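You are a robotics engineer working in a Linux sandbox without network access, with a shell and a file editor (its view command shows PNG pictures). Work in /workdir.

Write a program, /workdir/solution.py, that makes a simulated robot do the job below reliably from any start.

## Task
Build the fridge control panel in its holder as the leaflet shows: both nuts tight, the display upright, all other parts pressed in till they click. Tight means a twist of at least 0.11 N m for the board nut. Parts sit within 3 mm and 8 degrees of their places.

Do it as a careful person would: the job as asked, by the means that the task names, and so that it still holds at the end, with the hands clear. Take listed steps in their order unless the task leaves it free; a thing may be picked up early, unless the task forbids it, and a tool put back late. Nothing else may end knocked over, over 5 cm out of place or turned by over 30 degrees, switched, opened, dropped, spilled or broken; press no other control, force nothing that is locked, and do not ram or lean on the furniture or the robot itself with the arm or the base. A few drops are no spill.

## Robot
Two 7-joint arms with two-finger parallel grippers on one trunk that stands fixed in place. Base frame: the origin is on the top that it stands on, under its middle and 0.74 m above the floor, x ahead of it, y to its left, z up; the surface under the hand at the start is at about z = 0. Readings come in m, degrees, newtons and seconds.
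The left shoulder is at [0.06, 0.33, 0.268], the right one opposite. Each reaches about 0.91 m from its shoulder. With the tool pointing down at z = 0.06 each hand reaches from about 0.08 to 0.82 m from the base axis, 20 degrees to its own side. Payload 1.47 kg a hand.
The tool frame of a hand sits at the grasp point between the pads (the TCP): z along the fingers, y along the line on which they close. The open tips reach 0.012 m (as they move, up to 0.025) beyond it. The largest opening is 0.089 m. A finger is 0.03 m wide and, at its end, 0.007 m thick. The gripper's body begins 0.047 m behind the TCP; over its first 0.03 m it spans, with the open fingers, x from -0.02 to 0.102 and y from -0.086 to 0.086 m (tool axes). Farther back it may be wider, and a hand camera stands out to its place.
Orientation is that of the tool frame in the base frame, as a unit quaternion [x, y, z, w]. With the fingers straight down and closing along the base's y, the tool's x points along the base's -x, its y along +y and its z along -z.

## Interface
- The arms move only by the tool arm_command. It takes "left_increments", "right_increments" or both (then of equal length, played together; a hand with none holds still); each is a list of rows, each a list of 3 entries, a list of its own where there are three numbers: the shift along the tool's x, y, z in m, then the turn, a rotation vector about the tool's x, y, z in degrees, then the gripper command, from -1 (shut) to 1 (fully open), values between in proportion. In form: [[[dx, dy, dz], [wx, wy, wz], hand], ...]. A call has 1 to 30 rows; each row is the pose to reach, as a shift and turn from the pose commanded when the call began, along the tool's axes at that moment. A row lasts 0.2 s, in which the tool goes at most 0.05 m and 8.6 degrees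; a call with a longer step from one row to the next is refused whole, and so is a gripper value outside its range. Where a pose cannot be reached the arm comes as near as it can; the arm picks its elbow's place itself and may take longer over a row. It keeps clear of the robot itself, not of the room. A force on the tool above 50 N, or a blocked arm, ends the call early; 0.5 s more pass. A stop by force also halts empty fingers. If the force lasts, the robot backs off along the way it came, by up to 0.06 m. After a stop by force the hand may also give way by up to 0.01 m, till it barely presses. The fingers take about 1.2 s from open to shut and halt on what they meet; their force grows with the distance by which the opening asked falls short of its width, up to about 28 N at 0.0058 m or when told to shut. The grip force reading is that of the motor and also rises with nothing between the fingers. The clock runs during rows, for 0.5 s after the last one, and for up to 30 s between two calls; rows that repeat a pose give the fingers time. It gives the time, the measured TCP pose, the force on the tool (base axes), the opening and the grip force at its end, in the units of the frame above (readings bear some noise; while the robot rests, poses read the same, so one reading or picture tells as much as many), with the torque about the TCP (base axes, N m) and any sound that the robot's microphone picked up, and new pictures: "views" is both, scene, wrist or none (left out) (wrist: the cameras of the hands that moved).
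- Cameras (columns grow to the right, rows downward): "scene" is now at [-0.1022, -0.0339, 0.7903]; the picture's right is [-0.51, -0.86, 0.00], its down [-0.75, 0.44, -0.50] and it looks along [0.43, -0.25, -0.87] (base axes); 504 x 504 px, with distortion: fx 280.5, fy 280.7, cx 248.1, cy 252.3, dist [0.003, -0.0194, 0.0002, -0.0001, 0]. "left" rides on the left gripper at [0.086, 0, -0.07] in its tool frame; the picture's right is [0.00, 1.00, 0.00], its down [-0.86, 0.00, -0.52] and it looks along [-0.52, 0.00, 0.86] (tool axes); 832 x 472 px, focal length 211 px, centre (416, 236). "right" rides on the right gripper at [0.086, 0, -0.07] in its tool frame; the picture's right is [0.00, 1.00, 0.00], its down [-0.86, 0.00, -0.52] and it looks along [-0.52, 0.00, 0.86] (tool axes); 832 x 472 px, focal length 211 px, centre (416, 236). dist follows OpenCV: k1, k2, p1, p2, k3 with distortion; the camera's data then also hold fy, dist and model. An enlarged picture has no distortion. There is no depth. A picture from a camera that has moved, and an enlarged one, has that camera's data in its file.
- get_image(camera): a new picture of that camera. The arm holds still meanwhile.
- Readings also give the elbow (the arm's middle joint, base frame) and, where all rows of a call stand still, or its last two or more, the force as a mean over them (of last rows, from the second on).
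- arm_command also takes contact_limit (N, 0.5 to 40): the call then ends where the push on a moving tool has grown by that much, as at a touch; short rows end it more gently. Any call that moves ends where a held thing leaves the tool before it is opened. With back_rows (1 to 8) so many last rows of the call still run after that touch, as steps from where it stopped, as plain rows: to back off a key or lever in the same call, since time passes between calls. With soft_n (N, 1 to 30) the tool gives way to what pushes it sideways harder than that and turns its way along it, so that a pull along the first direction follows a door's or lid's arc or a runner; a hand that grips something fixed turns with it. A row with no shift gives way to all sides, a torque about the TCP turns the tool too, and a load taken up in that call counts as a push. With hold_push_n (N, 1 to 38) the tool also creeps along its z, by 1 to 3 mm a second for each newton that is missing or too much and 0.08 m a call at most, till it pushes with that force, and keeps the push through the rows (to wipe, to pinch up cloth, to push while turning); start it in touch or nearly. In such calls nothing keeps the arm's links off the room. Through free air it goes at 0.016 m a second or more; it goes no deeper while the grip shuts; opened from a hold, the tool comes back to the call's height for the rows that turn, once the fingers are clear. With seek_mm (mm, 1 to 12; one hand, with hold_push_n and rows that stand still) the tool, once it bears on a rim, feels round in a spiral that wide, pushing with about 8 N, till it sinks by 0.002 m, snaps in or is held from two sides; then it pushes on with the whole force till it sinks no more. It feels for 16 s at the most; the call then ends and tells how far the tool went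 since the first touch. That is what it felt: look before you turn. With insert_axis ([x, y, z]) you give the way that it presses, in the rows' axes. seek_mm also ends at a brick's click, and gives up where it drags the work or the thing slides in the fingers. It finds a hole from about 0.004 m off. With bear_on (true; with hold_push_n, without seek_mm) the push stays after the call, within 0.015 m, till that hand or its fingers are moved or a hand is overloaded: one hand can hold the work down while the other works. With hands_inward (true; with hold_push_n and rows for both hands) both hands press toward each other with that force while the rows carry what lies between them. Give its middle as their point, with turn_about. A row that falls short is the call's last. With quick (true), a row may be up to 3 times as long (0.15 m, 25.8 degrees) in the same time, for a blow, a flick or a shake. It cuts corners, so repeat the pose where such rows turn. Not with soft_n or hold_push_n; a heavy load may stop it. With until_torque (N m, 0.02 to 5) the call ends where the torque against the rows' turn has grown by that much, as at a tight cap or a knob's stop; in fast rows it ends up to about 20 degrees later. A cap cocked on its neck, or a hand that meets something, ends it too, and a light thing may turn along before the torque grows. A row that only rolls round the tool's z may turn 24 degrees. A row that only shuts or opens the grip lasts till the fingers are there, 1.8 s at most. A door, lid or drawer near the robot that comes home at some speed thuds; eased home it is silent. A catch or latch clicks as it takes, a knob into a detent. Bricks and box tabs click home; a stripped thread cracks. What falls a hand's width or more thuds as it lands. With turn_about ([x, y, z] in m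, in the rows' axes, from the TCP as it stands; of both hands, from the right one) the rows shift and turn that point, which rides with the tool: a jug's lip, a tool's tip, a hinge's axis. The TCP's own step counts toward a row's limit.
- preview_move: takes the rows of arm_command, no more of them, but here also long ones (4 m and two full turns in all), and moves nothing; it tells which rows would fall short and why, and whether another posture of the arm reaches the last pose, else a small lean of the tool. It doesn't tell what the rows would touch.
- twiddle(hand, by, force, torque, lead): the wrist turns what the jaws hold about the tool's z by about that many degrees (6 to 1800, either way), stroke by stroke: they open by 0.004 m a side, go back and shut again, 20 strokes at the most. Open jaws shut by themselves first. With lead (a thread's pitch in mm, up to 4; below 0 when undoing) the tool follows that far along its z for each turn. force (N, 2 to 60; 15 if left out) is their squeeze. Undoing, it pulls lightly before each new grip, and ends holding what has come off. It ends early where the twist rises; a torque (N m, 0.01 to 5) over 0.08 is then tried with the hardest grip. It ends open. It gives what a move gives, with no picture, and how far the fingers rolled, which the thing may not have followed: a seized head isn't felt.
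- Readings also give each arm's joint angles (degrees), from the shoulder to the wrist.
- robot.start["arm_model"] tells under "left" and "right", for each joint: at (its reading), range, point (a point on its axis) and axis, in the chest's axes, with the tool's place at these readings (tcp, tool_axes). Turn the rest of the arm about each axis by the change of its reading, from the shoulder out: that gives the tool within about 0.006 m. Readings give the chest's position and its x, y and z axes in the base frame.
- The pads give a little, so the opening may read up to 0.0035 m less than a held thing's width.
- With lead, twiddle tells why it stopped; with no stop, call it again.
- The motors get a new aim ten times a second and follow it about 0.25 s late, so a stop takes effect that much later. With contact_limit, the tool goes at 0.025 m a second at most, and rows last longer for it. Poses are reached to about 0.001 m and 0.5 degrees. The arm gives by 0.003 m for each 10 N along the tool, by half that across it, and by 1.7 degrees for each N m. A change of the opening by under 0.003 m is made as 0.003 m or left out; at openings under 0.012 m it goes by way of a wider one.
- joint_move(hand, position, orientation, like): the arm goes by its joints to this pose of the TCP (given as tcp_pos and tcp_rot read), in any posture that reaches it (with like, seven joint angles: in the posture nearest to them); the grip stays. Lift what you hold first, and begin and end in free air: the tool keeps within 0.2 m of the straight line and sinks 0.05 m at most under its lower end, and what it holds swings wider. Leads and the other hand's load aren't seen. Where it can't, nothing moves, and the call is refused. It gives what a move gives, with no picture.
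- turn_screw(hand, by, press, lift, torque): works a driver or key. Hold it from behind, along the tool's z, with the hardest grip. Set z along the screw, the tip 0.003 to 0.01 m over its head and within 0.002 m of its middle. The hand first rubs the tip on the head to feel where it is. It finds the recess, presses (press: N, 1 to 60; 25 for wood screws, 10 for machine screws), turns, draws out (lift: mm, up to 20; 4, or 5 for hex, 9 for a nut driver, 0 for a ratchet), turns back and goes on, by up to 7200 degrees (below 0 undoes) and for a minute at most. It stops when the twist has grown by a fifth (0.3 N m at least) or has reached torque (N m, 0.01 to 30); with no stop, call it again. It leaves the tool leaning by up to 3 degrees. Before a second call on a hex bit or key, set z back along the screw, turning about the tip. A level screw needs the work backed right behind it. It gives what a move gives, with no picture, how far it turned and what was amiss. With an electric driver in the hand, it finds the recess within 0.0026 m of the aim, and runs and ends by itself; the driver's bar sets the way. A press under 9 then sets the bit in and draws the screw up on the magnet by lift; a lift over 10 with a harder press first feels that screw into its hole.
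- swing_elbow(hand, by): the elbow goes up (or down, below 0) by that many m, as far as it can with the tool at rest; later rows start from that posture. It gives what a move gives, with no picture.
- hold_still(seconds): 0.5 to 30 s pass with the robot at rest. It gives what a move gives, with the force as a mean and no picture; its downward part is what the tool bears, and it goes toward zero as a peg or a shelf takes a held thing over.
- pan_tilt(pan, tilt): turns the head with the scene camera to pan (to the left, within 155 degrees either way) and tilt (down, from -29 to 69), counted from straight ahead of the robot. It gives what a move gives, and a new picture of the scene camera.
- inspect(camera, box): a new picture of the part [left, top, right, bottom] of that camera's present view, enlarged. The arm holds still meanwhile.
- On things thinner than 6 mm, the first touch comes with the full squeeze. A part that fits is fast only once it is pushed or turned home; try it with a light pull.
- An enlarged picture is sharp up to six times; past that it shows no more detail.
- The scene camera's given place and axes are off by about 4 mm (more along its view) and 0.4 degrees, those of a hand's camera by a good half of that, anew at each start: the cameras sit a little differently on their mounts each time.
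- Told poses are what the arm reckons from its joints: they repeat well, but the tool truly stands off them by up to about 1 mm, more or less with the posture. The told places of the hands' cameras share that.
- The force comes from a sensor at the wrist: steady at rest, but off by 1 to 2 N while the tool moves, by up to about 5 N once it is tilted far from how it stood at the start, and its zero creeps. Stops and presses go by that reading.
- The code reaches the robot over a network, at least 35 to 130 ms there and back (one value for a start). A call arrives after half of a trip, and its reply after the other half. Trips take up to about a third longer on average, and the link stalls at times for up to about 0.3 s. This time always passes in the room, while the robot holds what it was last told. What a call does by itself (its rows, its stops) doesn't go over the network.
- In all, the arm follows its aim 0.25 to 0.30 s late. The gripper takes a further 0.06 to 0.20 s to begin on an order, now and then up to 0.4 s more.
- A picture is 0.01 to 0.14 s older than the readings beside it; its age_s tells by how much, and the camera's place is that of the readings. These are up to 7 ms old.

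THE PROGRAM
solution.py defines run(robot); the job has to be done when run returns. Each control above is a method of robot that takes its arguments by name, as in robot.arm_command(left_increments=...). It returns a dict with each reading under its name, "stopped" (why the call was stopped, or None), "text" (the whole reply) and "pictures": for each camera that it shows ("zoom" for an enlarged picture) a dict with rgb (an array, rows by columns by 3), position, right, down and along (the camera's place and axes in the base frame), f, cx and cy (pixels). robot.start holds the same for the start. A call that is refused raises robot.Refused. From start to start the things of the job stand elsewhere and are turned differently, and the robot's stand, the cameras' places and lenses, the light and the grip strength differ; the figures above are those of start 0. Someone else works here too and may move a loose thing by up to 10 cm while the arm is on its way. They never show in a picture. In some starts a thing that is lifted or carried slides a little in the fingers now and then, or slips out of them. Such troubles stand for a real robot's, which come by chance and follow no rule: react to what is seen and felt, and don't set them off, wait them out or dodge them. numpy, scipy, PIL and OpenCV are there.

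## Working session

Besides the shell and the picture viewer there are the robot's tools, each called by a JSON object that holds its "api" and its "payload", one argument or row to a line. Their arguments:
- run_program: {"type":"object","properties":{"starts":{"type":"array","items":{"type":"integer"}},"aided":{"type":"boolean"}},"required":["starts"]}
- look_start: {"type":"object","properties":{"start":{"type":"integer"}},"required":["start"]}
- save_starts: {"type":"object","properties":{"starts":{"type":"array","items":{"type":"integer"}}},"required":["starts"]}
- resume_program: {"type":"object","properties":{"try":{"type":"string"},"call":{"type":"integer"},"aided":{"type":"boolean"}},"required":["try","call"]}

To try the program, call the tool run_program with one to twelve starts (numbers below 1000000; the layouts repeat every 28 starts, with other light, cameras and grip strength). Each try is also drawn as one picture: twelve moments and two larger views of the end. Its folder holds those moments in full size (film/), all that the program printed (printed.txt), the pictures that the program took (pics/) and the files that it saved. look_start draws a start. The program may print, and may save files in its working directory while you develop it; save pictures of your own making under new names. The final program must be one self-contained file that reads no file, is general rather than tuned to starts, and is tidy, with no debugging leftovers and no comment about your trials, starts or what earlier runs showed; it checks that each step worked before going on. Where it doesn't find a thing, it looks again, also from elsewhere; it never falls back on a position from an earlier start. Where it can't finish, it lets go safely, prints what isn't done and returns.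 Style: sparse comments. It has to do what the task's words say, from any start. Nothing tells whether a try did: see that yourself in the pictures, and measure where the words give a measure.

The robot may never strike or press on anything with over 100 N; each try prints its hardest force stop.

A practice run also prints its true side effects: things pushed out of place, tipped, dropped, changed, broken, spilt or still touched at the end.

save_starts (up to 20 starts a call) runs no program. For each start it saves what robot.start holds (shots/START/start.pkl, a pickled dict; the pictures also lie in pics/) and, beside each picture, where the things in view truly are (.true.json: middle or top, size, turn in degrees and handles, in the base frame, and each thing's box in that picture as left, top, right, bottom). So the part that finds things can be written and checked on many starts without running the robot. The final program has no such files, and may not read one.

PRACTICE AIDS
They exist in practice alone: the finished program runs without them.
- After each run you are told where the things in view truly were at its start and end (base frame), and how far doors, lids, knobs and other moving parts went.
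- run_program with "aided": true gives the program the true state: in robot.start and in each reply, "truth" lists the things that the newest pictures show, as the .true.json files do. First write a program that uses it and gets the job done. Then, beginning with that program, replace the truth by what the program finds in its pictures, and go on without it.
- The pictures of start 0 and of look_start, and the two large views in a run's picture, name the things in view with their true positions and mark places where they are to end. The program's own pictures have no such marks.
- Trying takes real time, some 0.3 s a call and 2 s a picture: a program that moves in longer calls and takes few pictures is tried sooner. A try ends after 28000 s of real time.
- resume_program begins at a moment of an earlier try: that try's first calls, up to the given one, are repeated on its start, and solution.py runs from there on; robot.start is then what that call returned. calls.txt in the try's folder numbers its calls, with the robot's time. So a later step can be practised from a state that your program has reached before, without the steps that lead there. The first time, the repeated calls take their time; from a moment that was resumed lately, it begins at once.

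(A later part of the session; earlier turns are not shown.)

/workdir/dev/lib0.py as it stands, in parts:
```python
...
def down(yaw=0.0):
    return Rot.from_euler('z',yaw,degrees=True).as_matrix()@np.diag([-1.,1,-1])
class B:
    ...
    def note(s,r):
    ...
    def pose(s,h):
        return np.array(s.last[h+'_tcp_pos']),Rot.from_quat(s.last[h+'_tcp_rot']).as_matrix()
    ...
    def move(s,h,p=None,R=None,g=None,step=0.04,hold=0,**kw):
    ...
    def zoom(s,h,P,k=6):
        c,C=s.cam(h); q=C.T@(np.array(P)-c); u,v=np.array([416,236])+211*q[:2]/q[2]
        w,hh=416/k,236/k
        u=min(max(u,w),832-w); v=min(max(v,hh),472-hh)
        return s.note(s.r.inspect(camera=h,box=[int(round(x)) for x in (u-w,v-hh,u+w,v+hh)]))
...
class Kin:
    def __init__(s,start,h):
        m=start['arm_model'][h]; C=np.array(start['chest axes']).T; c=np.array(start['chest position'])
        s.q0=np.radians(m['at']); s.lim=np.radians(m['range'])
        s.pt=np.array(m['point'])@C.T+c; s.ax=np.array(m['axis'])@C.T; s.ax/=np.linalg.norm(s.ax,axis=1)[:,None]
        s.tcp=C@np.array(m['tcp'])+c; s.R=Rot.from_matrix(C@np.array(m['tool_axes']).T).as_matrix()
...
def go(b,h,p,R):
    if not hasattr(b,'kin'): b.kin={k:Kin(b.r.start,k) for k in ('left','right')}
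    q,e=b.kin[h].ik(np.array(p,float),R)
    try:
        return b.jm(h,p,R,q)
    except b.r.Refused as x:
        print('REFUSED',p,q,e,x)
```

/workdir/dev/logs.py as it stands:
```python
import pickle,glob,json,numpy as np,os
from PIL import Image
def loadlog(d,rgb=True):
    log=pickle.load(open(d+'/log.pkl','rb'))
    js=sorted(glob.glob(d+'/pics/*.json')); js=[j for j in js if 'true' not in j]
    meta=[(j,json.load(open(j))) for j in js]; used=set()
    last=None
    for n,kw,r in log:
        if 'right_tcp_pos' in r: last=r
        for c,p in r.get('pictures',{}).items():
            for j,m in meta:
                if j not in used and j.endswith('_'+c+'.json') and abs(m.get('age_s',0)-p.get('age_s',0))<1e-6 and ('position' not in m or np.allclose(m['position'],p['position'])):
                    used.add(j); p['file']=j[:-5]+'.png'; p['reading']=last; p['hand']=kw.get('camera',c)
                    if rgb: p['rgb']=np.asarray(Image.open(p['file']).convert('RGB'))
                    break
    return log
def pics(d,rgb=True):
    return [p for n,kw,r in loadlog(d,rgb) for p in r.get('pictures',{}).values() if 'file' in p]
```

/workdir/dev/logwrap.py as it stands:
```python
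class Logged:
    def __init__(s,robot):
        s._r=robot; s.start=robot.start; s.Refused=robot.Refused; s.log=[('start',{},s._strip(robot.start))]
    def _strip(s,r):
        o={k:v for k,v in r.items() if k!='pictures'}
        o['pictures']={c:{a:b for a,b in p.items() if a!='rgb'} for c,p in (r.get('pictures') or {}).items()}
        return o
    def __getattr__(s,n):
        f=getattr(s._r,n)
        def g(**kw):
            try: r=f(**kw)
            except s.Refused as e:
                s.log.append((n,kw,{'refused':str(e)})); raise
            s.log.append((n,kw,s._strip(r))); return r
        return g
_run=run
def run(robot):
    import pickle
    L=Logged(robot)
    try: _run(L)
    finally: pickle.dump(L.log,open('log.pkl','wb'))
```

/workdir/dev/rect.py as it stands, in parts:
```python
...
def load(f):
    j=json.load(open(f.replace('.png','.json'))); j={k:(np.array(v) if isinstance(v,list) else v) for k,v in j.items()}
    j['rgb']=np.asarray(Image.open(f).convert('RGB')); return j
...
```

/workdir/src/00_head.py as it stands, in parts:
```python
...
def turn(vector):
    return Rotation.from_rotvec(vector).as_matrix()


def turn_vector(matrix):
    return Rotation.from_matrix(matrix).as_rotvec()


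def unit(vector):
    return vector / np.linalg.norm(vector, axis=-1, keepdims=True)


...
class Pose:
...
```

```bash
cd /workdir; python - <<'E'
import pickle,json
d=pickle.load(open('shots/6/start.pkl','rb')); print(d['arm_model']['right']['range'],d['arm_model']['left']['range'])
pickle.dump({k:d[k] for k in ('arm_model','chest axes','chest position')},open('dev/model.pkl','wb'))
open('dev/model_const.py','w').write('MODEL='+repr({k:d[k] for k in ('arm_model','chest axes','chest position')})+'\n')
import glob
th={}
for f in glob.glob('shots/6/pics/*.true.json'):
    for t in json.load(open(f))['things']: th[t['name'],tuple(t['centre'])]=t
for t in th.values(): print(t['name'],t['centre'],t.get('yaw'))
E
cat > dev/lib1.py <<'E'
def tip(w): return -0.0299+np.sqrt(.055**2-((w-.018)/2)**2)
def G(w): return float(np.clip(w/0.0887*2-1,-1,1))
class P(B):
    def __init__(s,robot,h='right'):
        B.__init__(s,robot); s.h=h; s.cmd=s.pose(h); s.kin={k:Kin(MODEL,k) for k in ('left','right')}
        s.g[h]=1.0 if s.last[h+'_gripper_force']<3 else -1.0
    def say(s,tag):
        r=s.last; h=s.h; p,R=s.pose(h); w=Rot.from_matrix(R@s.cmd[1].T).as_rotvec(degrees=True)
        extra=[l for l in r['text'].split('\n') if l.split(':')[0] not in r or l.split(':')[0]=='stopped' or 'sound' in l]
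        extra=[l for l in extra if 'joints allow' not in l and not l.startswith('truth')]
        print(f"{tag:14s} t{r['time']} p{(p*1e3).round(1)} e{((p-s.cmd[0])*1e3).round(1)} w{w.round(1)} F{r[h+'_contact_force']} M{r[h+'_moment']} o{r[h+'_opening']*1e3:.1f} g{r[h+'_gripper_force']}",r['stopped'] or '',' | '.join(extra)[:400])
    def mv(s,p=None,R=None,g=None,step=0.04,hold=0,tag=None,views='none',**kw):
        if g is not None: s.g[s.h]=g
        p=s.cmd[0] if p is None else np.array(p,float); R=s.cmd[1] if R is None else R
        d=s.cmd[1].T@(p-s.cmd[0]); w=Rot.from_matrix(s.cmd[1].T@R).as_rotvec(degrees=True)
        n=int(max(1,np.ceil(np.linalg.norm(d)/step),np.ceil(np.linalg.norm(w)/7)))
        rows=[[list(map(float,d*k/n)),list(map(float,w*k/n)),float(s.g[s.h])] for k in range(1,n+1)]
        r=s.note(s.r.arm_command(**{s.h+'_increments':rows+[rows[-1]]*hold},views=views,**kw)); s.cmd=p,R
        if tag or r['stopped']: s.say(tag or '')
        if r['stopped'] or 'hold_push_n' in kw: s.cmd=s.pose(s.h)
        return r
    def dz(s,d,**kw): return s.mv(s.cmd[0]+[0,0,d],**kw)
    def jump(s,p,R,tag=None):
        go(s,s.h,p,R); s.cmd=np.array(p,float),R
        if tag: s.say(tag)
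    def exact(s,p,R,n=3,tag=None):
        p=np.array(p,float); s.mv(p,R)
        for k in range(n):
            q,Q=s.pose(s.h); e=p-q; w=Rot.from_matrix(R@Q.T).as_rotvec()
            if np.abs(e[:2]).max()<0.0005 and np.abs(w).max()<0.005: break
            s.mv(s.cmd[0]+e*[1,1,0],Rot.from_rotvec(w).as_matrix()@s.cmd[1])
        if tag: print(tag,'miss',((s.pose(s.h)[0]-p)*1e3).round(1),Rot.from_matrix(s.pose(s.h)[1]@R.T).as_rotvec(degrees=True).round(2))
    def shot(s,k=2.0,at=None):
        p,R=s.pose(s.h); return s.zoom(s.h,p+R@[0,0,.03] if at is None else at,k)
    def tr(s,*names):
        for n in names:
            for t in (s.truth['nuts'] if n=='nuts' else [s.truth[n]]): print('   truth',t['name'],t['centre'],t.get('yaw'),t.get('tilt'),t.get('foot_top_z'))
E
cat > dev/e4.py <<'E'
def run(robot):
    b=P(robot)
    b.move('left',[0.35,0.25,0.35],down(0))
    b.mv([0.33,-0.28,0.25],g=-1)
    H=np.array([.315,-.165,0])
    b.jump(H+[0,0,.1],down(90))
    for k in range(10):
        b.mv(H+[.00025*k,.00025*k,.105]); b.mv(H+[.00025*k,.00025*k,.1],tag='band')
    for name,at,z in (('table',[0.05,0.07,0],0),('rails',[0,0,0],.0235),('stud',[0,.138,0],.039)):
        b.mv(H+at+[0,0,.085]); b.mv(H+at+[0,0,z+tip(0)+.006],tag='above')
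        b.dz(-.012,step=.0005,contact_limit=3,tag=name); b.mv(hold=3,tag='rest'); b.mv(H+at+[0,0,.085])
    b.mv(H+[0,0,.12],g=G(.06),hold=5,views='wrist')
    t=b.truth['circuit board']; c=np.array(t['centre']); R=down(t['yaw']+180)
    b.jump([c[0],c[1],.09],R); b.shot()
    b.exact([c[0],c[1],.06],R,tag='pre')
    b.dz(.012-.0015+tip(.042)-.06,step=.005,contact_limit=5,tag='down'); b.shot()
    b.mv(g=-1,hold=5,tag='grip'); b.shot()
    b.dz(.04,step=.01,tag='lift'); b.shot(1); b.tr('circuit board')
    b.mv(H+[0,0,.075],down(90)); b.exact(H+[0,0,.042+tip(.042)],down(90),tag='hover'); b.shot(1); b.shot(2); b.tr('circuit board')
    b.dz(-.025,step=.001,contact_limit=4,tag='place'); b.mv(hold=3,tag='rest'); b.shot(1); b.tr('circuit board')
    b.mv(g=G(.055),hold=3,tag='open'); b.dz(.05); b.shot(1); b.tr('circuit board')
E
cat dev/lib0.py dev/model_const.py dev/lib1.py dev/e4.py dev/logwrap.py > solution.py
```

```text
[[-175.0, 175.0], [-116.0, 118.0], [-175.0, 175.0], [-3.0, 181.0], [-175.0, 175.0], [-95.0, 178.0], [-175.0, 175.0]] [[-175.0, 175.0], [-116.0, 118.0], [-175.0, 175.0], [-3.0, 181.0], [-175.0, 175.0], [-95.0, 178.0], [-175.0, 175.0]]
circuit board [0.206, -0.202, 0.025] -93.0
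board nut [0.343, 0.073, 0.006] -178.0
board nut [0.397, -0.254, 0.006] 67.0
fuse [0.399, -0.004, 0.015] -97.0
relay [0.301, 0.118, 0.009] -88.0
buzzer [0.413, -0.438, 0.009] -105.0
number display [0.217, 0.0, 0.009] -179.0
panel cover [0.48, -0.165, 0.017] -90.0
orange key cap [0.279, -0.449, 0.008] -87.0
blue key cap [0.127, -0.041, 0.008] -81.0
green key cap [0.382, -0.121, 0.008] 115.0
fuse rest [0.399, -0.004, 0.007] -97.0
panel back plate [0.315, -0.165, 0.026] -90.0
board rest [0.206, -0.202, 0.006] -93.0
leaflet [0.646, -0.198, 0.133] -85.0
dishcloth [0.391, 0.224, 0.016] None
```

{"api": "run_program", "payload": {
  "starts": [6],
  "aided": true
}}

```text
start 6: the program ran to its end; ended at 71 s after 61 calls; force stops 0; side effects: none; picture: runs/008_start6/film.png
truly, at the start (base frame, m): circuit board middle [0.206, -0.202, 0.025], turned -93.0 degrees; board nut middle [0.343, 0.073, 0.006], turned -178.0 degrees; board nut middle [0.397, -0.254, 0.006], turned 67.0 degrees; fuse middle [0.399, -0.004, 0.015], turned -97.0 degrees; relay middle [0.301, 0.118, 0.009], turned -88.0 degrees; buzzer middle [0.413, -0.438, 0.009], turned -105.0 degrees; number display middle [0.217, 0.0, 0.009], turned -179.0 degrees; panel cover middle [0.48, -0.165, 0.017], turned -90.0 degrees; orange key cap middle [0.279, -0.449, 0.008], turned -87.0 degrees; blue key cap middle [0.127, -0.041, 0.008], turned -81.0 degrees; green key cap middle [0.382, -0.121, 0.008], turned 115.0 degrees; fuse rest middle [0.399, -0.004, 0.007], turned -97.0 degrees; panel back plate middle [0.315, -0.165, 0.026], turned -90.0 degrees; board rest middle [0.206, -0.202, 0.006], turned -93.0 degrees; leaflet middle [0.646, -0.198, 0.133], turned -85.0 degrees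; dishcloth middle [0.391, 0.224, 0.016], its own corners [[0.37, 0.206, 0.001], [0.388, 0.119, 0.009], [0.335, 0.232, 0.035], [0.481, 0.317, 0.001]], 32% lying open
truly, at the end (base frame, m): circuit board middle [0.206, -0.202, 0.025], turned -93.0 degrees; board nut middle [0.343, 0.073, 0.006], turned -178.0 degrees; board nut middle [0.397, -0.254, 0.006], turned 67.0 degrees; fuse middle [0.399, -0.004, 0.015], turned -97.0 degrees; relay middle [0.301, 0.118, 0.009], turned -88.0 degrees; buzzer middle [0.413, -0.438, 0.009], turned -105.0 degrees; number display middle [0.217, 0.0, 0.009], turned -179.0 degrees; panel cover middle [0.48, -0.165, 0.017], turned -90.0 degrees; orange key cap middle [0.279, -0.449, 0.008], turned -87.0 degrees; blue key cap middle [0.127, -0.041, 0.008], turned -81.0 degrees; green key cap middle [0.382, -0.121, 0.008], turned 115.0 degrees; panel back plate middle [0.315, -0.165, 0.026], turned -90.0 degrees; board rest middle [0.206, -0.202, 0.006], turned -93.0 degrees; fuse rest middle [0.399, -0.004, 0.007], turned -97.0 degrees; leaflet middle [0.646, -0.198, 0.133], turned -85.0 degrees; scouring block middle [0.265, 0.346, 0.039], turned 0.0 degrees
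0.3, -0.1] M[0.05, -0.01, 0.0] o0.0 g20.8  
rails          t34.4 p[ 314.5 -165.9   48. ] e[-0.5 -0.9  6.1] w[-0.2 -0.1  0. ] F[-0.3, -0.1, 0.4] M[0.02, -0.02, 0.0] o0.0 g21.6 stopped in row 15 (right hand): the force on the tool changed by as much as was asked; the commanded pose now lies on the row's line, as far along as the tool got 
rest           t35.8 p[ 314.6 -165.8   48.1] e[0.1 0.1 0.1] w[ 0.1 -0.1  0. ] F[0.0, 0.0, 0.2] M[0.0, -0.01, 0.0] o0.0 g21.1  
above          t39.0 p[315.3 -27.4  69.6] e[ 0.3 -0.4  0.2] w[ 0.1  0.1 -0. ] F[-0.3, -0.2, 0.1] M[0.02, -0.04, 0.0] o0.0 g20.9  
stud           t42.4 p[315.4 -27.   64. ] e[ 0.4 -0.   6.6] w[ 0.1  0.1 -0. ] F[0.1, -0.1, 0.5] M[0.02, 0.0, 0.0] o0.0 g21.2 stopped in row 14 (right hand): the force on the tool changed by as much as was asked; the commanded pose now lies on the row's line, as far along as the tool got 
rest           t43.8 p[315.4 -27.   64. ] e[0. 0. 0.] w[0. 0. 0.] F[0.0, -0.1, 0.4] M[0.0, -0.01, 0.01] o0.0 g21.5  
STOP stopped (right hand): the arm was blocked (forearm on something outside); the commanded pose is now the measured one
               t51.9 p[ 220.2 -198.8   78.5] e[59.5 17.4 18.5] w[-2.5 -0.9  2.7] F[0.0, 0.0, 0.1] M[-0.01, -0.01, 0.0] o59.6 g0.1 stopped in row 2 (right hand): the arm was blocked; the commanded pose is now the measured one 
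pre miss [ 0.   0.4 18.4] [0.17 0.32 0.  ]
down           t54.7 p[ 206.1 -201.8   72.5] e[-0.1 -0.3 19.7] w[0.1 0.1 0.1] F[0.1, -0.1, 0.2] M[0.03, 0.01, 0.0] o59.6 g0.0  
grip           t57.3 p[ 206.2 -201.8   72.4] e[ 0.  -0.3 19.6] w[0.1 0.1 0.1] F[0.1, -0.2, 0.2] M[0.02, 0.02, 0.0] o0.0 g20.1  
lift           t59.0 p[ 205.8 -201.9  112.3] e[-0.4 -0.4 19.5] w[ 0.2 -0.   0.1] F[-0.1, -0.1, 0.1] M[0.0, -0.01, 0.0] o0.0 g20.5  
   truth circuit board [0.206, -0.202, 0.025] -93.0 0 [0.012, 0.038]
hover miss [ 0.2  0.2 19.9] [ 0.08  0.24 -0.16]
   truth circuit board [0.206, -0.202, 0.025] -93.0 0 [0.012, 0.038]
place          t66.8 p[ 315.2 -164.9   60.8] e[ 0.2  0.1 20. ] w[ 0.1  0.2 -0.2] F[0.1, -0.3, 0.3] M[0.04, 0.01, 0.0] o0.0 g20.4  
rest           t68.2 p[ 315.2 -164.9   60.8] e[ 0.2  0.1 20. ] w[ 0.1  0.2 -0.2] F[0.0, -0.4, 0.1] M[0.04, 0.01, 0.0] o0.0 g20.8  
   truth circuit board [0.206, -0.202, 0.025] -93.0 0 [0.012, 0.038]
open           t70.4 p[ 315.2 -164.9   60.8] e[ 0.2  0.1 20. ] w[ 0.1  0.2 -0.2] F[-0.1, -0.4, 0.2] M[0.05, -0.01, 0.0] o55.3 g0.0  
   truth circuit board [0.206, -0.202, 0.025] -93.0 0 [0.012, 0.038]
```

```bash
cd /workdir; cut -c1-150 runs/008_start6/printed.txt | head -16; python - <<'E'
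import pickle,numpy as np
log=pickle.load(open('runs/008_start6/log.pkl','rb'))
for i,(n,kw,r) in enumerate(log):
    if 'right_tcp_pos' in r and (i<5 or i>22):
        print(i,n[:5],r['time'],(np.array(r['right_tcp_pos'])*1e3).round(0),r['right_joint angles'],r['right_elbow'],np.round(kw.get('like',[])),[l for l in r['text'].split('\n') if 'right joints' in l or 'short' in l])
E
```

```text
band           t8.7 p[ 314.9 -164.9   99.4] e[-0.1  0.1 -0.6] w[ 0.1  0.1 -0.1] F[0.0, -0.1, 0.0] M[0.01, 0.01, 0.01] o0.0 g21.4  
band           t10.2 p[ 315.  -164.9  100.4] e[-0.2 -0.1  0.4] w[ 0.   0.  -0.1] F[0.0, -0.2, 0.0] M[0.02, 0.0, 0.0] o0.0 g20.9  
band           t11.8 p[ 315.1 -164.1   99.6] e[-0.4  0.4 -0.4] w[ 0.   0.  -0.1] F[0.0, -0.2, -0.1] M[0.01, 0.0, 0.01] o0.0 g21.2  
band           t13.4 p[ 316.1 -164.    99.8] e[ 0.4  0.3 -0.2] w[ 0.   0.  -0.1] F[-0.1, 0.0, 0.1] M[-0.01, -0.02, 0.01] o0.0 g21.5  
band           t15.0 p[ 316.4 -164.1   99.6] e[ 0.4 -0.1 -0.4] w[ 0.   0.  -0.1] F[-0.1, -0.1, 0.0] M[0.01, -0.02, 0.0] o0.0 g21.1  
band           t16.6 p[ 316.8 -163.1   99.8] e[ 0.6  0.7 -0.2] w[ 0.   0.  -0.1] F[-0.1, 0.1, -0.1] M[-0.01, -0.02, 0.0] o0.0 g21.5  
band           t18.2 p[ 316.6 -163.2   99.5] e[ 0.1  0.3 -0.5] w[ 0.   0.  -0.1] F[-0.2, -0.3, 0.1] M[0.04, -0.03, 0.0] o0.0 g21.3  
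band           t19.8 p[ 316.6 -163.2  100.4] e[-0.1  0.   0.4] w[ 0.   0.  -0.1] F[0.1, -0.3, 0.1] M[0.03, 0.01, 0.01] o0.0 g21.2  
band           t21.4 p[ 317.  -162.1  100.1] e[0.  0.9 0.1] w[ 0.   0.  -0.1] F[-0.2, -0.1, 0.2] M[0.01, -0.04, 0.0] o0.0 g21.4  
band           t23.0 p[ 317.4 -162.    99.8] e[ 0.2  0.8 -0.2] w[ 0.   0.  -0.1] F[0.0, 0.0, 0.2] M[-0.01, 0.0, 0.01] o0.0 g21.1  
above          t25.2 p[366.  -92.9  36.6] e[1.  2.1 6.2] w[0.2 0.1 0. ] F[-3.9, -2.5, 16.2] M[-0.01, 0.26, 0.01] o0.0 g21.2  
table          t26.3 p[365.3 -93.7  36.6] e[ 0.3  1.3 18.2] w[0.2 0.2 0. ] F[0.0, 0.3, 1.0] M[0.03, 0.02, -0.01] o0.0 g21.4 stopped in row 3 (right ha
rest           t27.7 p[364.9 -94.7  36.8] e[-0.4 -1.   0.2] w[0. 0. 0.] F[-0.2, -0.1, 0.0] M[0.01, -0.03, 0.0] o0.0 g21.0  
above          t30.8 p[ 314.2 -165.6   53.8] e[-0.8 -0.6 -0.1] w[-0.2 -0.1  0. ] F[-0.1, -0.3, -0.1] M[0.05, -0.01, 0.0] o0.0 g20.8  
rails          t34.4 p[ 314.5 -165.9   48. ] e[-0.5 -0.9  6.1] w[-0.2 -0.1  0. ] F[-0.3, -0.1, 0.4] M[0.02, -0.02, 0.0] o0.0 g21.6 stopped in row 15 (
rest           t35.8 p[ 314.6 -165.8   48.1] e[0.1 0.1 0.1] w[ 0.1 -0.1  0. ] F[0.0, 0.0, 0.2] M[0.0, -0.01, 0.0] o0.0 g21.1  
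0 start 0.0 [ 290. -361.  340.] [-66.4, -62.1, 29.3, 135.0, 26.3, 102.3, 134.3] [-0.012, -0.1019, 0.445] [] []
1 arm_c 3.0 [ 290. -361.  340.] [-66.3, -62.1, 29.3, 135.0, 26.3, 102.3, 134.3] [-0.012, -0.1019, 0.445] [] []
2 arm_c 4.4 [ 330. -280.  250.] [-60.4, -69.5, 45.8, 144.1, 42.4, 95.4, 144.7] [-0.0369, -0.084, 0.4049] [] ["right joints allow a turn about the tool's z of: [70.0, -360.0]"]
3 joint 7.0 [ 315. -165.  100.] [33.1, -19.7, -0.1, 160.3, -0.1, 39.5, 123.0] [0.0189, -0.3568, 0.5619] [ 33. -20.   0. 160.   0.  40. 123.] []
4 arm_c 7.8 [ 315. -165.  105.] [32.9, -20.9, 0.0, 160.1, 0.0, 40.8, 123.0] [0.013, -0.36, 0.56] [] ["right joints allow a turn about the tool's z of: [100.0, -340.0]"]
23 arm_c 23.0 [ 317. -162.  100.] [32.1, -19.0, 1.1, 159.6, 0.6, 39.4, 122.7] [0.021, -0.3539, 0.5621] [] ["right joints allow a turn about the tool's z of: [100.0, -340.0]"]
24 arm_c 24.2 [365. -94.  85.] [33.2, -1.5, 4.5, 145.3, 0.2, 36.4, 127.6] [0.0948, -0.302, 0.562] [] ["right joints allow a turn about the tool's z of: [40.0, -300.0]"]
25 arm_c 25.2 [366. -93.  37.] [33.0, 6.6, 4.6, 146.3, -0.7, 27.1, 128.2] [0.13, -0.28, 0.553] [] ["right joints allow a turn about the tool's z of: [50.0, -350.0]"]
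26 arm_c 26.3 [365. -94.  37.] [32.9, 6.5, 4.6, 146.4, -0.5, 27.1, 127.9] [0.129, -0.28, 0.5528] [] ["right joints allow a turn about the tool's z of: [50.0, -310.0]"]
27 arm_c 27.7 [365. -95.  37.] [32.9, 6.4, 4.6, 146.6, -0.5, 27.0, 127.9] [0.1291, -0.281, 0.553] [] ["right joints allow a turn about the tool's z of: [50.0, -310.0]"]
28 arm_c 28.8 [364. -96.  85.] [32.6, -1.8, 4.9, 145.6, 0.3, 36.2, 127.3] [0.094, -0.303, 0.5629] [] ["right joints allow a turn about the tool's z of: [40.0, -300.0]"]
29 arm_c 30.0 [ 314. -166.   85.] [30.5, -17.4, 2.6, 161.4, 1.4, 35.9, 121.9] [0.0262, -0.3471, 0.5627] [] ["right joints allow a turn about the tool's z of: [60.0, -340.0]"]
30 arm_c 30.8 [ 314. -166.   54.] [30.1, -10.8, 3.1, 162.5, 1.2, 28.5, 122.1] [0.0558, -0.3292, 0.5661] [] ["right joints allow a turn about the tool's z of: [60.0, -340.0]"]
31 arm_c 34.4 [ 314. -166.   48.] [29.9, -9.5, 3.1, 162.7, 1.1, 26.9, 122.0] [0.062, -0.326, 0.5659] [] ["right joints allow a turn about the tool's z of: [60.0, -310.0]"]
32 arm_c 35.8 [ 315. -166.   48.] [29.9, -9.5, 3.1, 162.6, 1.1, 26.9, 122.0] [0.062, -0.326, 0.5659] [] ["right joints allow a turn about the tool's z of: [60.0, -310.0]"]
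33 arm_c 36.6 [ 315. -166.   85.] [29.9, -17.3, 3.3, 161.3, 1.6, 36.0, 121.7] [0.026, -0.3462, 0.563] [] ["right joints allow a turn about the tool's z of: [60.0, -340.0]"]
34 arm_c 38.2 [314. -27.  85.] [35.5, 0.3, 14.6, 143.2, -0.1, 36.7, 140.1] [0.0951, -0.2889, 0.5612] [] ["right joints allow a turn about the tool's z of: [30.0, -310.0]"]
35 arm_c 39.0 [315. -27.  70.] [35.3, 2.7, 14.4, 143.7, -1.1, 33.8, 140.7] [0.1049, -0.282, 0.5581] [] ["right joints allow a turn about the tool's z of: [30.0, -310.0]"]
36 arm_c 42.4 [315. -27.  64.] [35.3, 3.6, 14.4, 143.8, -1.6, 32.8, 141.0] [0.1091, -0.2791, 0.5571] [] ["right joints allow a turn about the tool's z of: [30.0, -320.0]"]
37 arm_c 43.8 [315. -27.  64.] [35.3, 3.6, 14.4, 143.8, -1.6, 32.8, 141.0] [0.1091, -0.2791, 0.5571] [] ["right joints allow a turn about the tool's z of: [30.0, -320.0]"]
38 arm_c 44.6 [314. -27.  85.] [35.3, 0.2, 14.7, 143.3, 0.0, 36.6, 139.9] [0.0938, -0.289, 0.5609] [] ["right joints allow a turn about the tool's z of: [30.0, -310.0]"]
39 arm_c 47.0 [ 314. -165.  120.] [28.3, -23.6, 5.1, 159.2, 2.9, 44.2, 120.8] [-0.0029, -0.3592, 0.5579] [] ["right joints allow a turn about the tool's z of: [100.0, -350.0]"]
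40 joint 49.1 [ 251. -187.  109.] [31.1, -38.4, 8.1, 170.7, 4.8, 47.9, 125.3] [-0.065, -0.3969, 0.5301] [ 41. -52.   0. 180.   0.  51. 134.] []
42 arm_c 49.9 [ 251. -188.   79.] [30.7, -32.2, 8.9, 173.0, 5.1, 39.7, 125.4] [-0.041, -0.3801, 0.544] [] ["right joints allow a turn about the tool's z of: [70.0, -350.0]"]
43 arm_c 51.9 [ 220. -199.   78.] [29.5, -44.0, 16.0, 178.8, 14.1, 45.3, 123.3] [-0.0928, -0.4, 0.514] [] ["right joints allow a turn about the tool's z of: [60.0, -350.0]"]
44 arm_c 52.7 [ 206. -202.   78.] [29.2, -50.5, 19.6, 181.2, 19.6, 49.2, 121.8] [-0.118, -0.41, 0.4931] [] ["right joints allow a turn about the tool's z of: [20.0, -300.0]"]
45 arm_c 53.5 [ 206. -202.   78.] [29.0, -49.8, 19.1, 180.8, 19.7, 49.2, 121.4] [-0.116, -0.408, 0.4949] [] ["right joints allow a turn about the tool's z of: [20.0, -300.0]"]
46 arm_c 54.7 [ 206. -202.   72.] [26.4, -48.8, 23.8, 181.1, 24.5, 48.1, 118.6] [-0.1192, -0.3951, 0.4969] [] ["right hand out of reach, approached as far as the arm can: row 3 (row 3: the arm would meet the robot's body; short by 0.007 m and 0.0 degrees)", "right joints allow a turn about the tool's z of: [0.0, -300.0]"]
48 arm_c 57.3 [ 206. -202.   72.] [26.4, -48.8, 23.8, 181.1, 24.5, 48.1, 118.6] [-0.1192, -0.3951, 0.4969] [] ["right joints allow a turn about the tool's z of: [0.0, -300.0]"]
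50 arm_c 59.0 [ 206. -202.  112.] [24.7, -58.0, 21.3, 177.3, 21.0, 60.7, 118.7] [-0.1501, -0.406, 0.465] [] ["right joints allow a turn about the tool's z of: [60.0, -360.0]"]
52 arm_c 60.2 [ 315. -166.   95.] [10.5, -20.3, 24.0, 160.1, 13.3, 39.6, 113.0] [0.001, -0.3191, 0.56] [] ["right joints allow a turn about the tool's z of: [100.0, -340.0]"]
53 arm_c 61.0 [ 315. -165.   86.] [10.3, -18.6, 24.6, 160.7, 13.0, 37.1, 113.4] [0.009, -0.3171, 0.561] [] ["right joints allow a turn about the tool's z of: [100.0, -340.0]"]
56 arm_c 66.8 [ 315. -165.   61.] [9.2, -13.3, 25.9, 161.9, 11.7, 30.7, 114.5] [0.0352, -0.3108, 0.5641] [] ["right joints allow a turn about the tool's z of: [100.0, -340.0]"]
57 arm_c 68.2 [ 315. -165.   61.] [9.2, -13.3, 25.9, 161.9, 11.7, 30.7, 114.5] [0.0352, -0.3108, 0.5641] [] ["right joints allow a turn about the tool's z of: [100.0, -340.0]"]
59 arm_c 70.4 [ 315. -165.   61.] [9.2, -13.3, 25.9, 161.9, 11.7, 30.7, 114.5] [0.0352, -0.3108, 0.5641] [] ["right joints allow a turn about the tool's z of: [100.0, -340.0]"]
60 arm_c 71.4 [ 314. -165.  111.] [10.7, -23.5, 23.6, 159.4, 13.8, 43.1, 112.6] [-0.0149, -0.323, 0.556] [] ["right joints allow a turn about the tool's z of: [100.0, -340.0]"]
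```

View /workdir/runs/008_start6/film.png

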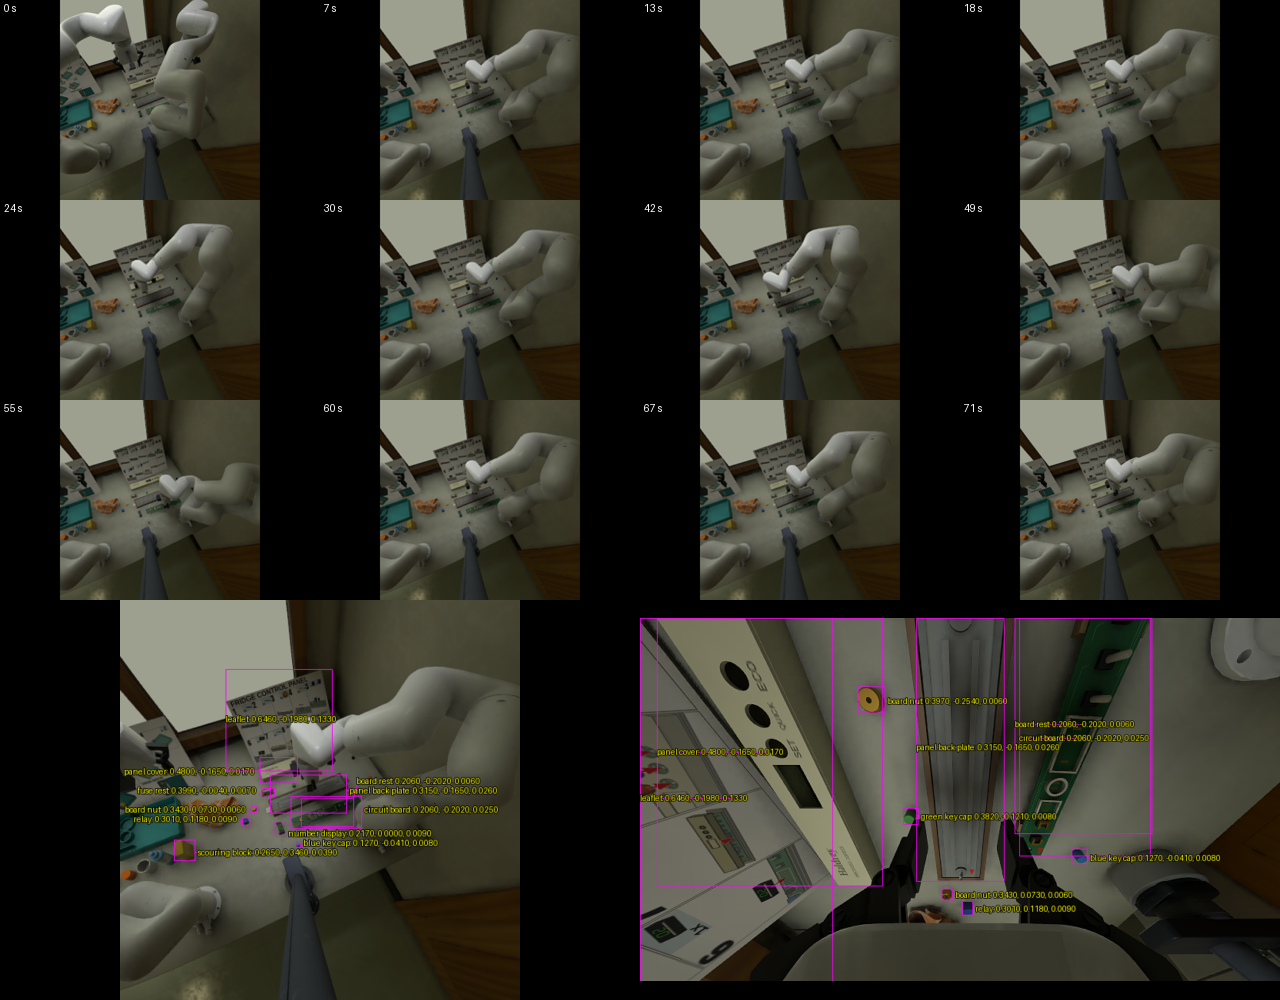

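```bash
cd /workdir; cat > src/20_kinematics.py <<'E'


# ---------------------------------------------------------------- the arms' reach and their clearance

ARM_BALLS = np.array([  # link, centre from the shoulder with all joints at zero, radius
    (0, 0, 0, -.25, .066), (0, 0, 0, -.19, .052), (0, 0, 0, -.13, .052), (1, 0, 0, -.07, .052), (1, 0, 0, 0, .058),
    (1, 0, .04, 0, .055), (2, 0, .09, 0, .052), (2, 0, .1, .06, .042), (2, 0, .09, .12, .048), (2, 0, .04, .125, .052),
    (2, 0, 0, .135, .055), (2, 0, 0, .185, .048), (3, 0, 0, .235, .048), (3, 0, 0, .293, .05),
    (3, .0525, 0, .293, .053), (3, .0525, -.04, .293, .05), (4, .0525, -.068, .293, .052), (4, .02, -.072, .345, .046),
    (4, -.025, -.068, .4, .052), (4, -.025, -.035, .405, .05), (4, -.025, 0, .405, .053), (4, -.025, 0, .46, .043),
    (5, -.025, 0, .51, .043), (5, -.025, -.02, .555, .043), (5, -.025, -.05, .595, .037), (5, -.025, -.05, .6355, .045),
    (6, -.025, 0, .6355, .045), (6, -.065, 0, .6355, .046), (6, -.101, 0, .635, .046), (6, -.101, 0, .67, .043)])
HAND_BALLS = np.array([  # in the tool frame
    (0, 0, -.17, .052), (0, 0, -.13, .042), (0, .018, -.095, .036), (0, -.018, -.095, .036), (0, .027, -.065, .024),
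    (0, -.027, -.065, .024), (0, 0, -.065, .024), (-.043, 0, -.099, .027), (.091, 0, -.082, .021), (.06, 0, -.102, .012)])


def tip_depth(opening):
    """How far the finger tips reach beyond the TCP."""
    return np.sqrt(0.055 ** 2 - ((opening - 0.018) / 2) ** 2) - 0.0299


def hand_balls(opening):
    finger = [(x, .0035, -z, .0035) for x in (-.0115, -.004, .004, .0115) for z in (.0035, .009)]
    finger += [(x, .0055, -z, .0055) for x in (-.0095, 0, .0095) for z in (.016, .024, .032)]
    finger += [(0, .011, -.046, .013), (0, .022, -.057, .013), (0, .03, -.068, .013)]
    finger = np.array(finger) + [0, opening / 2, tip_depth(opening), 0]
    return np.vstack([HAND_BALLS, finger, finger * [1, -1, 1, 1]])


def tool_down(yaw, lean=(0, 0)):
    """Fingers down and closing along the heading yaw + 90 degrees; the camera lies toward yaw.

    lean: by how much the wrist leans toward the base's x and y, in radians.
    """
    return turn([-lean[1], lean[0], 0]) @ turn(EZ * yaw) @ np.diag([1.0, -1, -1])


class Chain:
    """Kinematics of one arm, for many postures at once."""

    def __init__(self, start, side):
        model = start['arm_model'][side]
        chest = Pose(start['chest position'], np.array(start['chest axes']).T)
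        self.points, self.axes = chest(model['point']), unit(np.array(model['axis']) @ chest.R.T)
        self.tool = chest @ Pose(model['tcp'], Rotation.from_matrix(np.array(model['tool_axes']).T).as_matrix())
        self.limits = np.radians(model['range']).T + [[0.04], [-0.04]]
        self.limits[1, 3] += 0.03
        self.zero = np.radians(model['at'])
        R, p = (v[0] for v in self.links(np.zeros((1, 7))))
        self.shoulder = self.points[1]
        self.link = ARM_BALLS[:, 0].astype(int)
        self.centres = np.einsum('nji,nj->ni', R[self.link], self.shoulder + ARM_BALLS[:, 1:4] - p[self.link])

    def links(self, q):
        turns = turn(((q - self.zero)[..., None] * self.axes).reshape(-1, 3)).reshape(len(q), 7, 3, 3)
        R, p = np.empty((len(q), 8, 3, 3)), np.zeros((len(q), 8, 3))
        R[:, 0] = np.eye(3)
        for j, point in enumerate(self.points):
            R[:, j + 1] = R[:, j] @ turns[:, j]
            p[:, j + 1] = p[:, j] + R[:, j] @ point - R[:, j + 1] @ point
        return R, p

    def tcp(self, q):
        R, p = self.links(q)
        return R[:, 7] @ self.tool.p + p[:, 7], R[:, 7] @ self.tool.R

    def balls(self, q):
        R, p = self.links(q)
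        centres = np.einsum('knij,nj->kni', R[:, self.link], self.centres) + p[:, self.link]
        return np.concatenate([centres, np.broadcast_to(ARM_BALLS[:, 4:], (len(q), len(self.link), 1))], 2)

    def reach(self, q, position, rotation, rounds=4):
        """Postures near q for the tool poses, what they miss by, and the way in which the elbow is free."""
        for count in range(rounds + 1):
            R, p = self.links(q)
            tcp = R[:, 7] @ self.tool.p + p[:, 7]
            miss = np.c_[position - tcp, 0.3 * turn_vector(rotation @ (R[:, 7] @ self.tool.R).transpose(0, 2, 1))]
            axes = np.einsum('knij,nj->kni', R[:, :7], self.axes)
            points = np.einsum('knij,nj->kni', R[:, :7], self.points) + p[:, :7]
            rates = np.concatenate([np.cross(axes, tcp[:, None] - points), 0.3 * axes], 2)
            if count == rounds:
                return q, np.linalg.norm(miss, axis=1), np.linalg.svd(rates)[0][:, :, 6]
            step = (rates @ np.linalg.solve(rates.transpose(0, 2, 1) @ rates + 2e-5 * np.eye(6), miss[..., None]))[..., 0]
            q = np.clip(q + step * 0.5 / np.maximum(np.abs(step).max(1, keepdims=True), 0.5), *self.limits)
E
cat > dev/t1.py <<'E'
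from common import *
M=pickle.load(open('dev/model.pkl','rb')); C=Chain(M,'right')
print(C.shoulder,C.points[0])
log=pickle.load(open('runs/008_start6/log.pkl','rb'))
for i in (0,2,3,40,42,43,44,45,46,50):
    r=log[i][2]; q=np.radians([r['right_joint angles']]); B=C.balls(q)[0]; k=np.argmin(B[:,1]-B[:,3])
    print(i,(C.tcp(q)[0][0]-r['right_tcp_pos'])*1e3,k,B[k],(B[:,1]-B[:,3]).min())
print(log[43][2]['text'][:1500]); print(log[40][1],log[40][2]['text'][-500:])
E
python dev/t1.py
```

```text
[ 0.0601 -0.3302  0.268 ] [ 0.0601 -0.3302  0.268 ]
0 [-0.1929 -0.6823 -0.0896] 28 [ 0.2898 -0.3611  0.5874  0.046 ] -0.40708241020994335
2 [ 0.3545 -0.3018 -0.2563] 0 [ 0.0601 -0.3302  0.018   0.066 ] -0.396176
3 [-0.0883  0.0449 -0.5179] 16 [ 0.056  -0.4142  0.5616  0.052 ] -0.4662000527187469
40 [0.4498 0.0194 0.0461] 16 [-0.0233 -0.4506  0.5359  0.052 ] -0.502585124842356
42 [-0.0749 -0.2887 -0.2699] 16 [ 0.0015 -0.4337  0.5492  0.052 ] -0.4857118057557889
43 [-0.2264 -0.5367 -0.2082] 16 [-0.0485 -0.4502  0.5269  0.052 ] -0.5021964423247272
44 [ 0.5975 -0.3951 -0.0122] 16 [-0.0743 -0.4586  0.5102  0.052 ] -0.5106186479911068
45 [0.5273 0.0124 0.3961] 16 [-0.0721 -0.4574  0.5121  0.052 ] -0.5093846280994472
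46 [-0.2131 -0.4198 -0.2273] 16 [-0.0745 -0.4429  0.5179  0.052 ] -0.4948681377655581
50 [ 0.0592 -0.1896  0.0243] 16 [-0.1116 -0.458   0.4858  0.052 ] -0.50998631605056
time: 51.9
left_tcp_pos: [0.3504, 0.2492, 0.3503]
left_tcp_rot: [0.0, 1.0, 0.0, 0.0]
left_contact_force: [0.0, 0.3, 0.3]
left_moment: [-0.04, 0.0, -0.01]
left_opening: 0.0887
left_gripper_force: 0.1
left_joint angles: [32.5, -35.2, -11.7, 127.4, -6.7, 87.2, -156.7]
left_elbow: [-0.041, 0.407, 0.5369]
right_tcp_pos: [0.2202, -0.1988, 0.0785]
right_tcp_rot: [-0.693, 0.72, -0.009, -0.003]
right_contact_force: [0.0, 0.0, 0.1]
right_moment: [-0.01, -0.01, 0.0]
right_opening: 0.0596
right_gripper_force: 0.1
right_joint angles: [29.5, -44.0, 16.0, 178.8, 14.1, 45.3, 123.3]
right_elbow: [-0.0928, -0.4, 0.514]
right joints allow a turn about the tool's z of: [60.0, -350.0]
the right forearm leant on something, up to 27 N
chest position: [-0.0, -0.0002, 0.268]
chest axes: [[1.0, 0.0, 0.0], [0.0, 1.0, 0.0], [0.0, 0.0, 1.0]]
head pan, tilt: [-23.6, 62.3]
hardest press of base, trunk or arm so far: 81 N
stops so far: 2
stopped in row 2 (right hand): the arm was blocked; the commanded pose is now the measured one
{'hand': 'right', 'position': [0.206, -0.202, 0.09], 'orientation': [-0.688354575693754, 0.7253743710122876, 0.0, 0.0], 'like': [41.28260922964, -51.72832278009811, 0.009638484981734195, 180.48043737231282, 0.00955140712380941, 51.24740309922028, 134.30430712949905]}  0.0596
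right_gripper_force: 0.0
right_joint angles: [31.1, -38.4, 8.1, 170.7, 4.8, 47.9, 125.3]
right_elbow: [-0.065, -0.3969, 0.5301]
the right forearm leant on something, up to 114 N
chest position: [-0.0, -0.0002, 0.268]
chest axes: [[1.0, 0.0, 0.0], [0.0, 1.0, 0.0], [0.0, 0.0, 1.0]]
head pan, tilt: [-23.6, 62.3]
hardest press of base, trunk or arm so far: 81 N
stops so far: 1
stopped (right hand): the arm was blocked (forearm on something outside); the commanded pose is now the measured one
```

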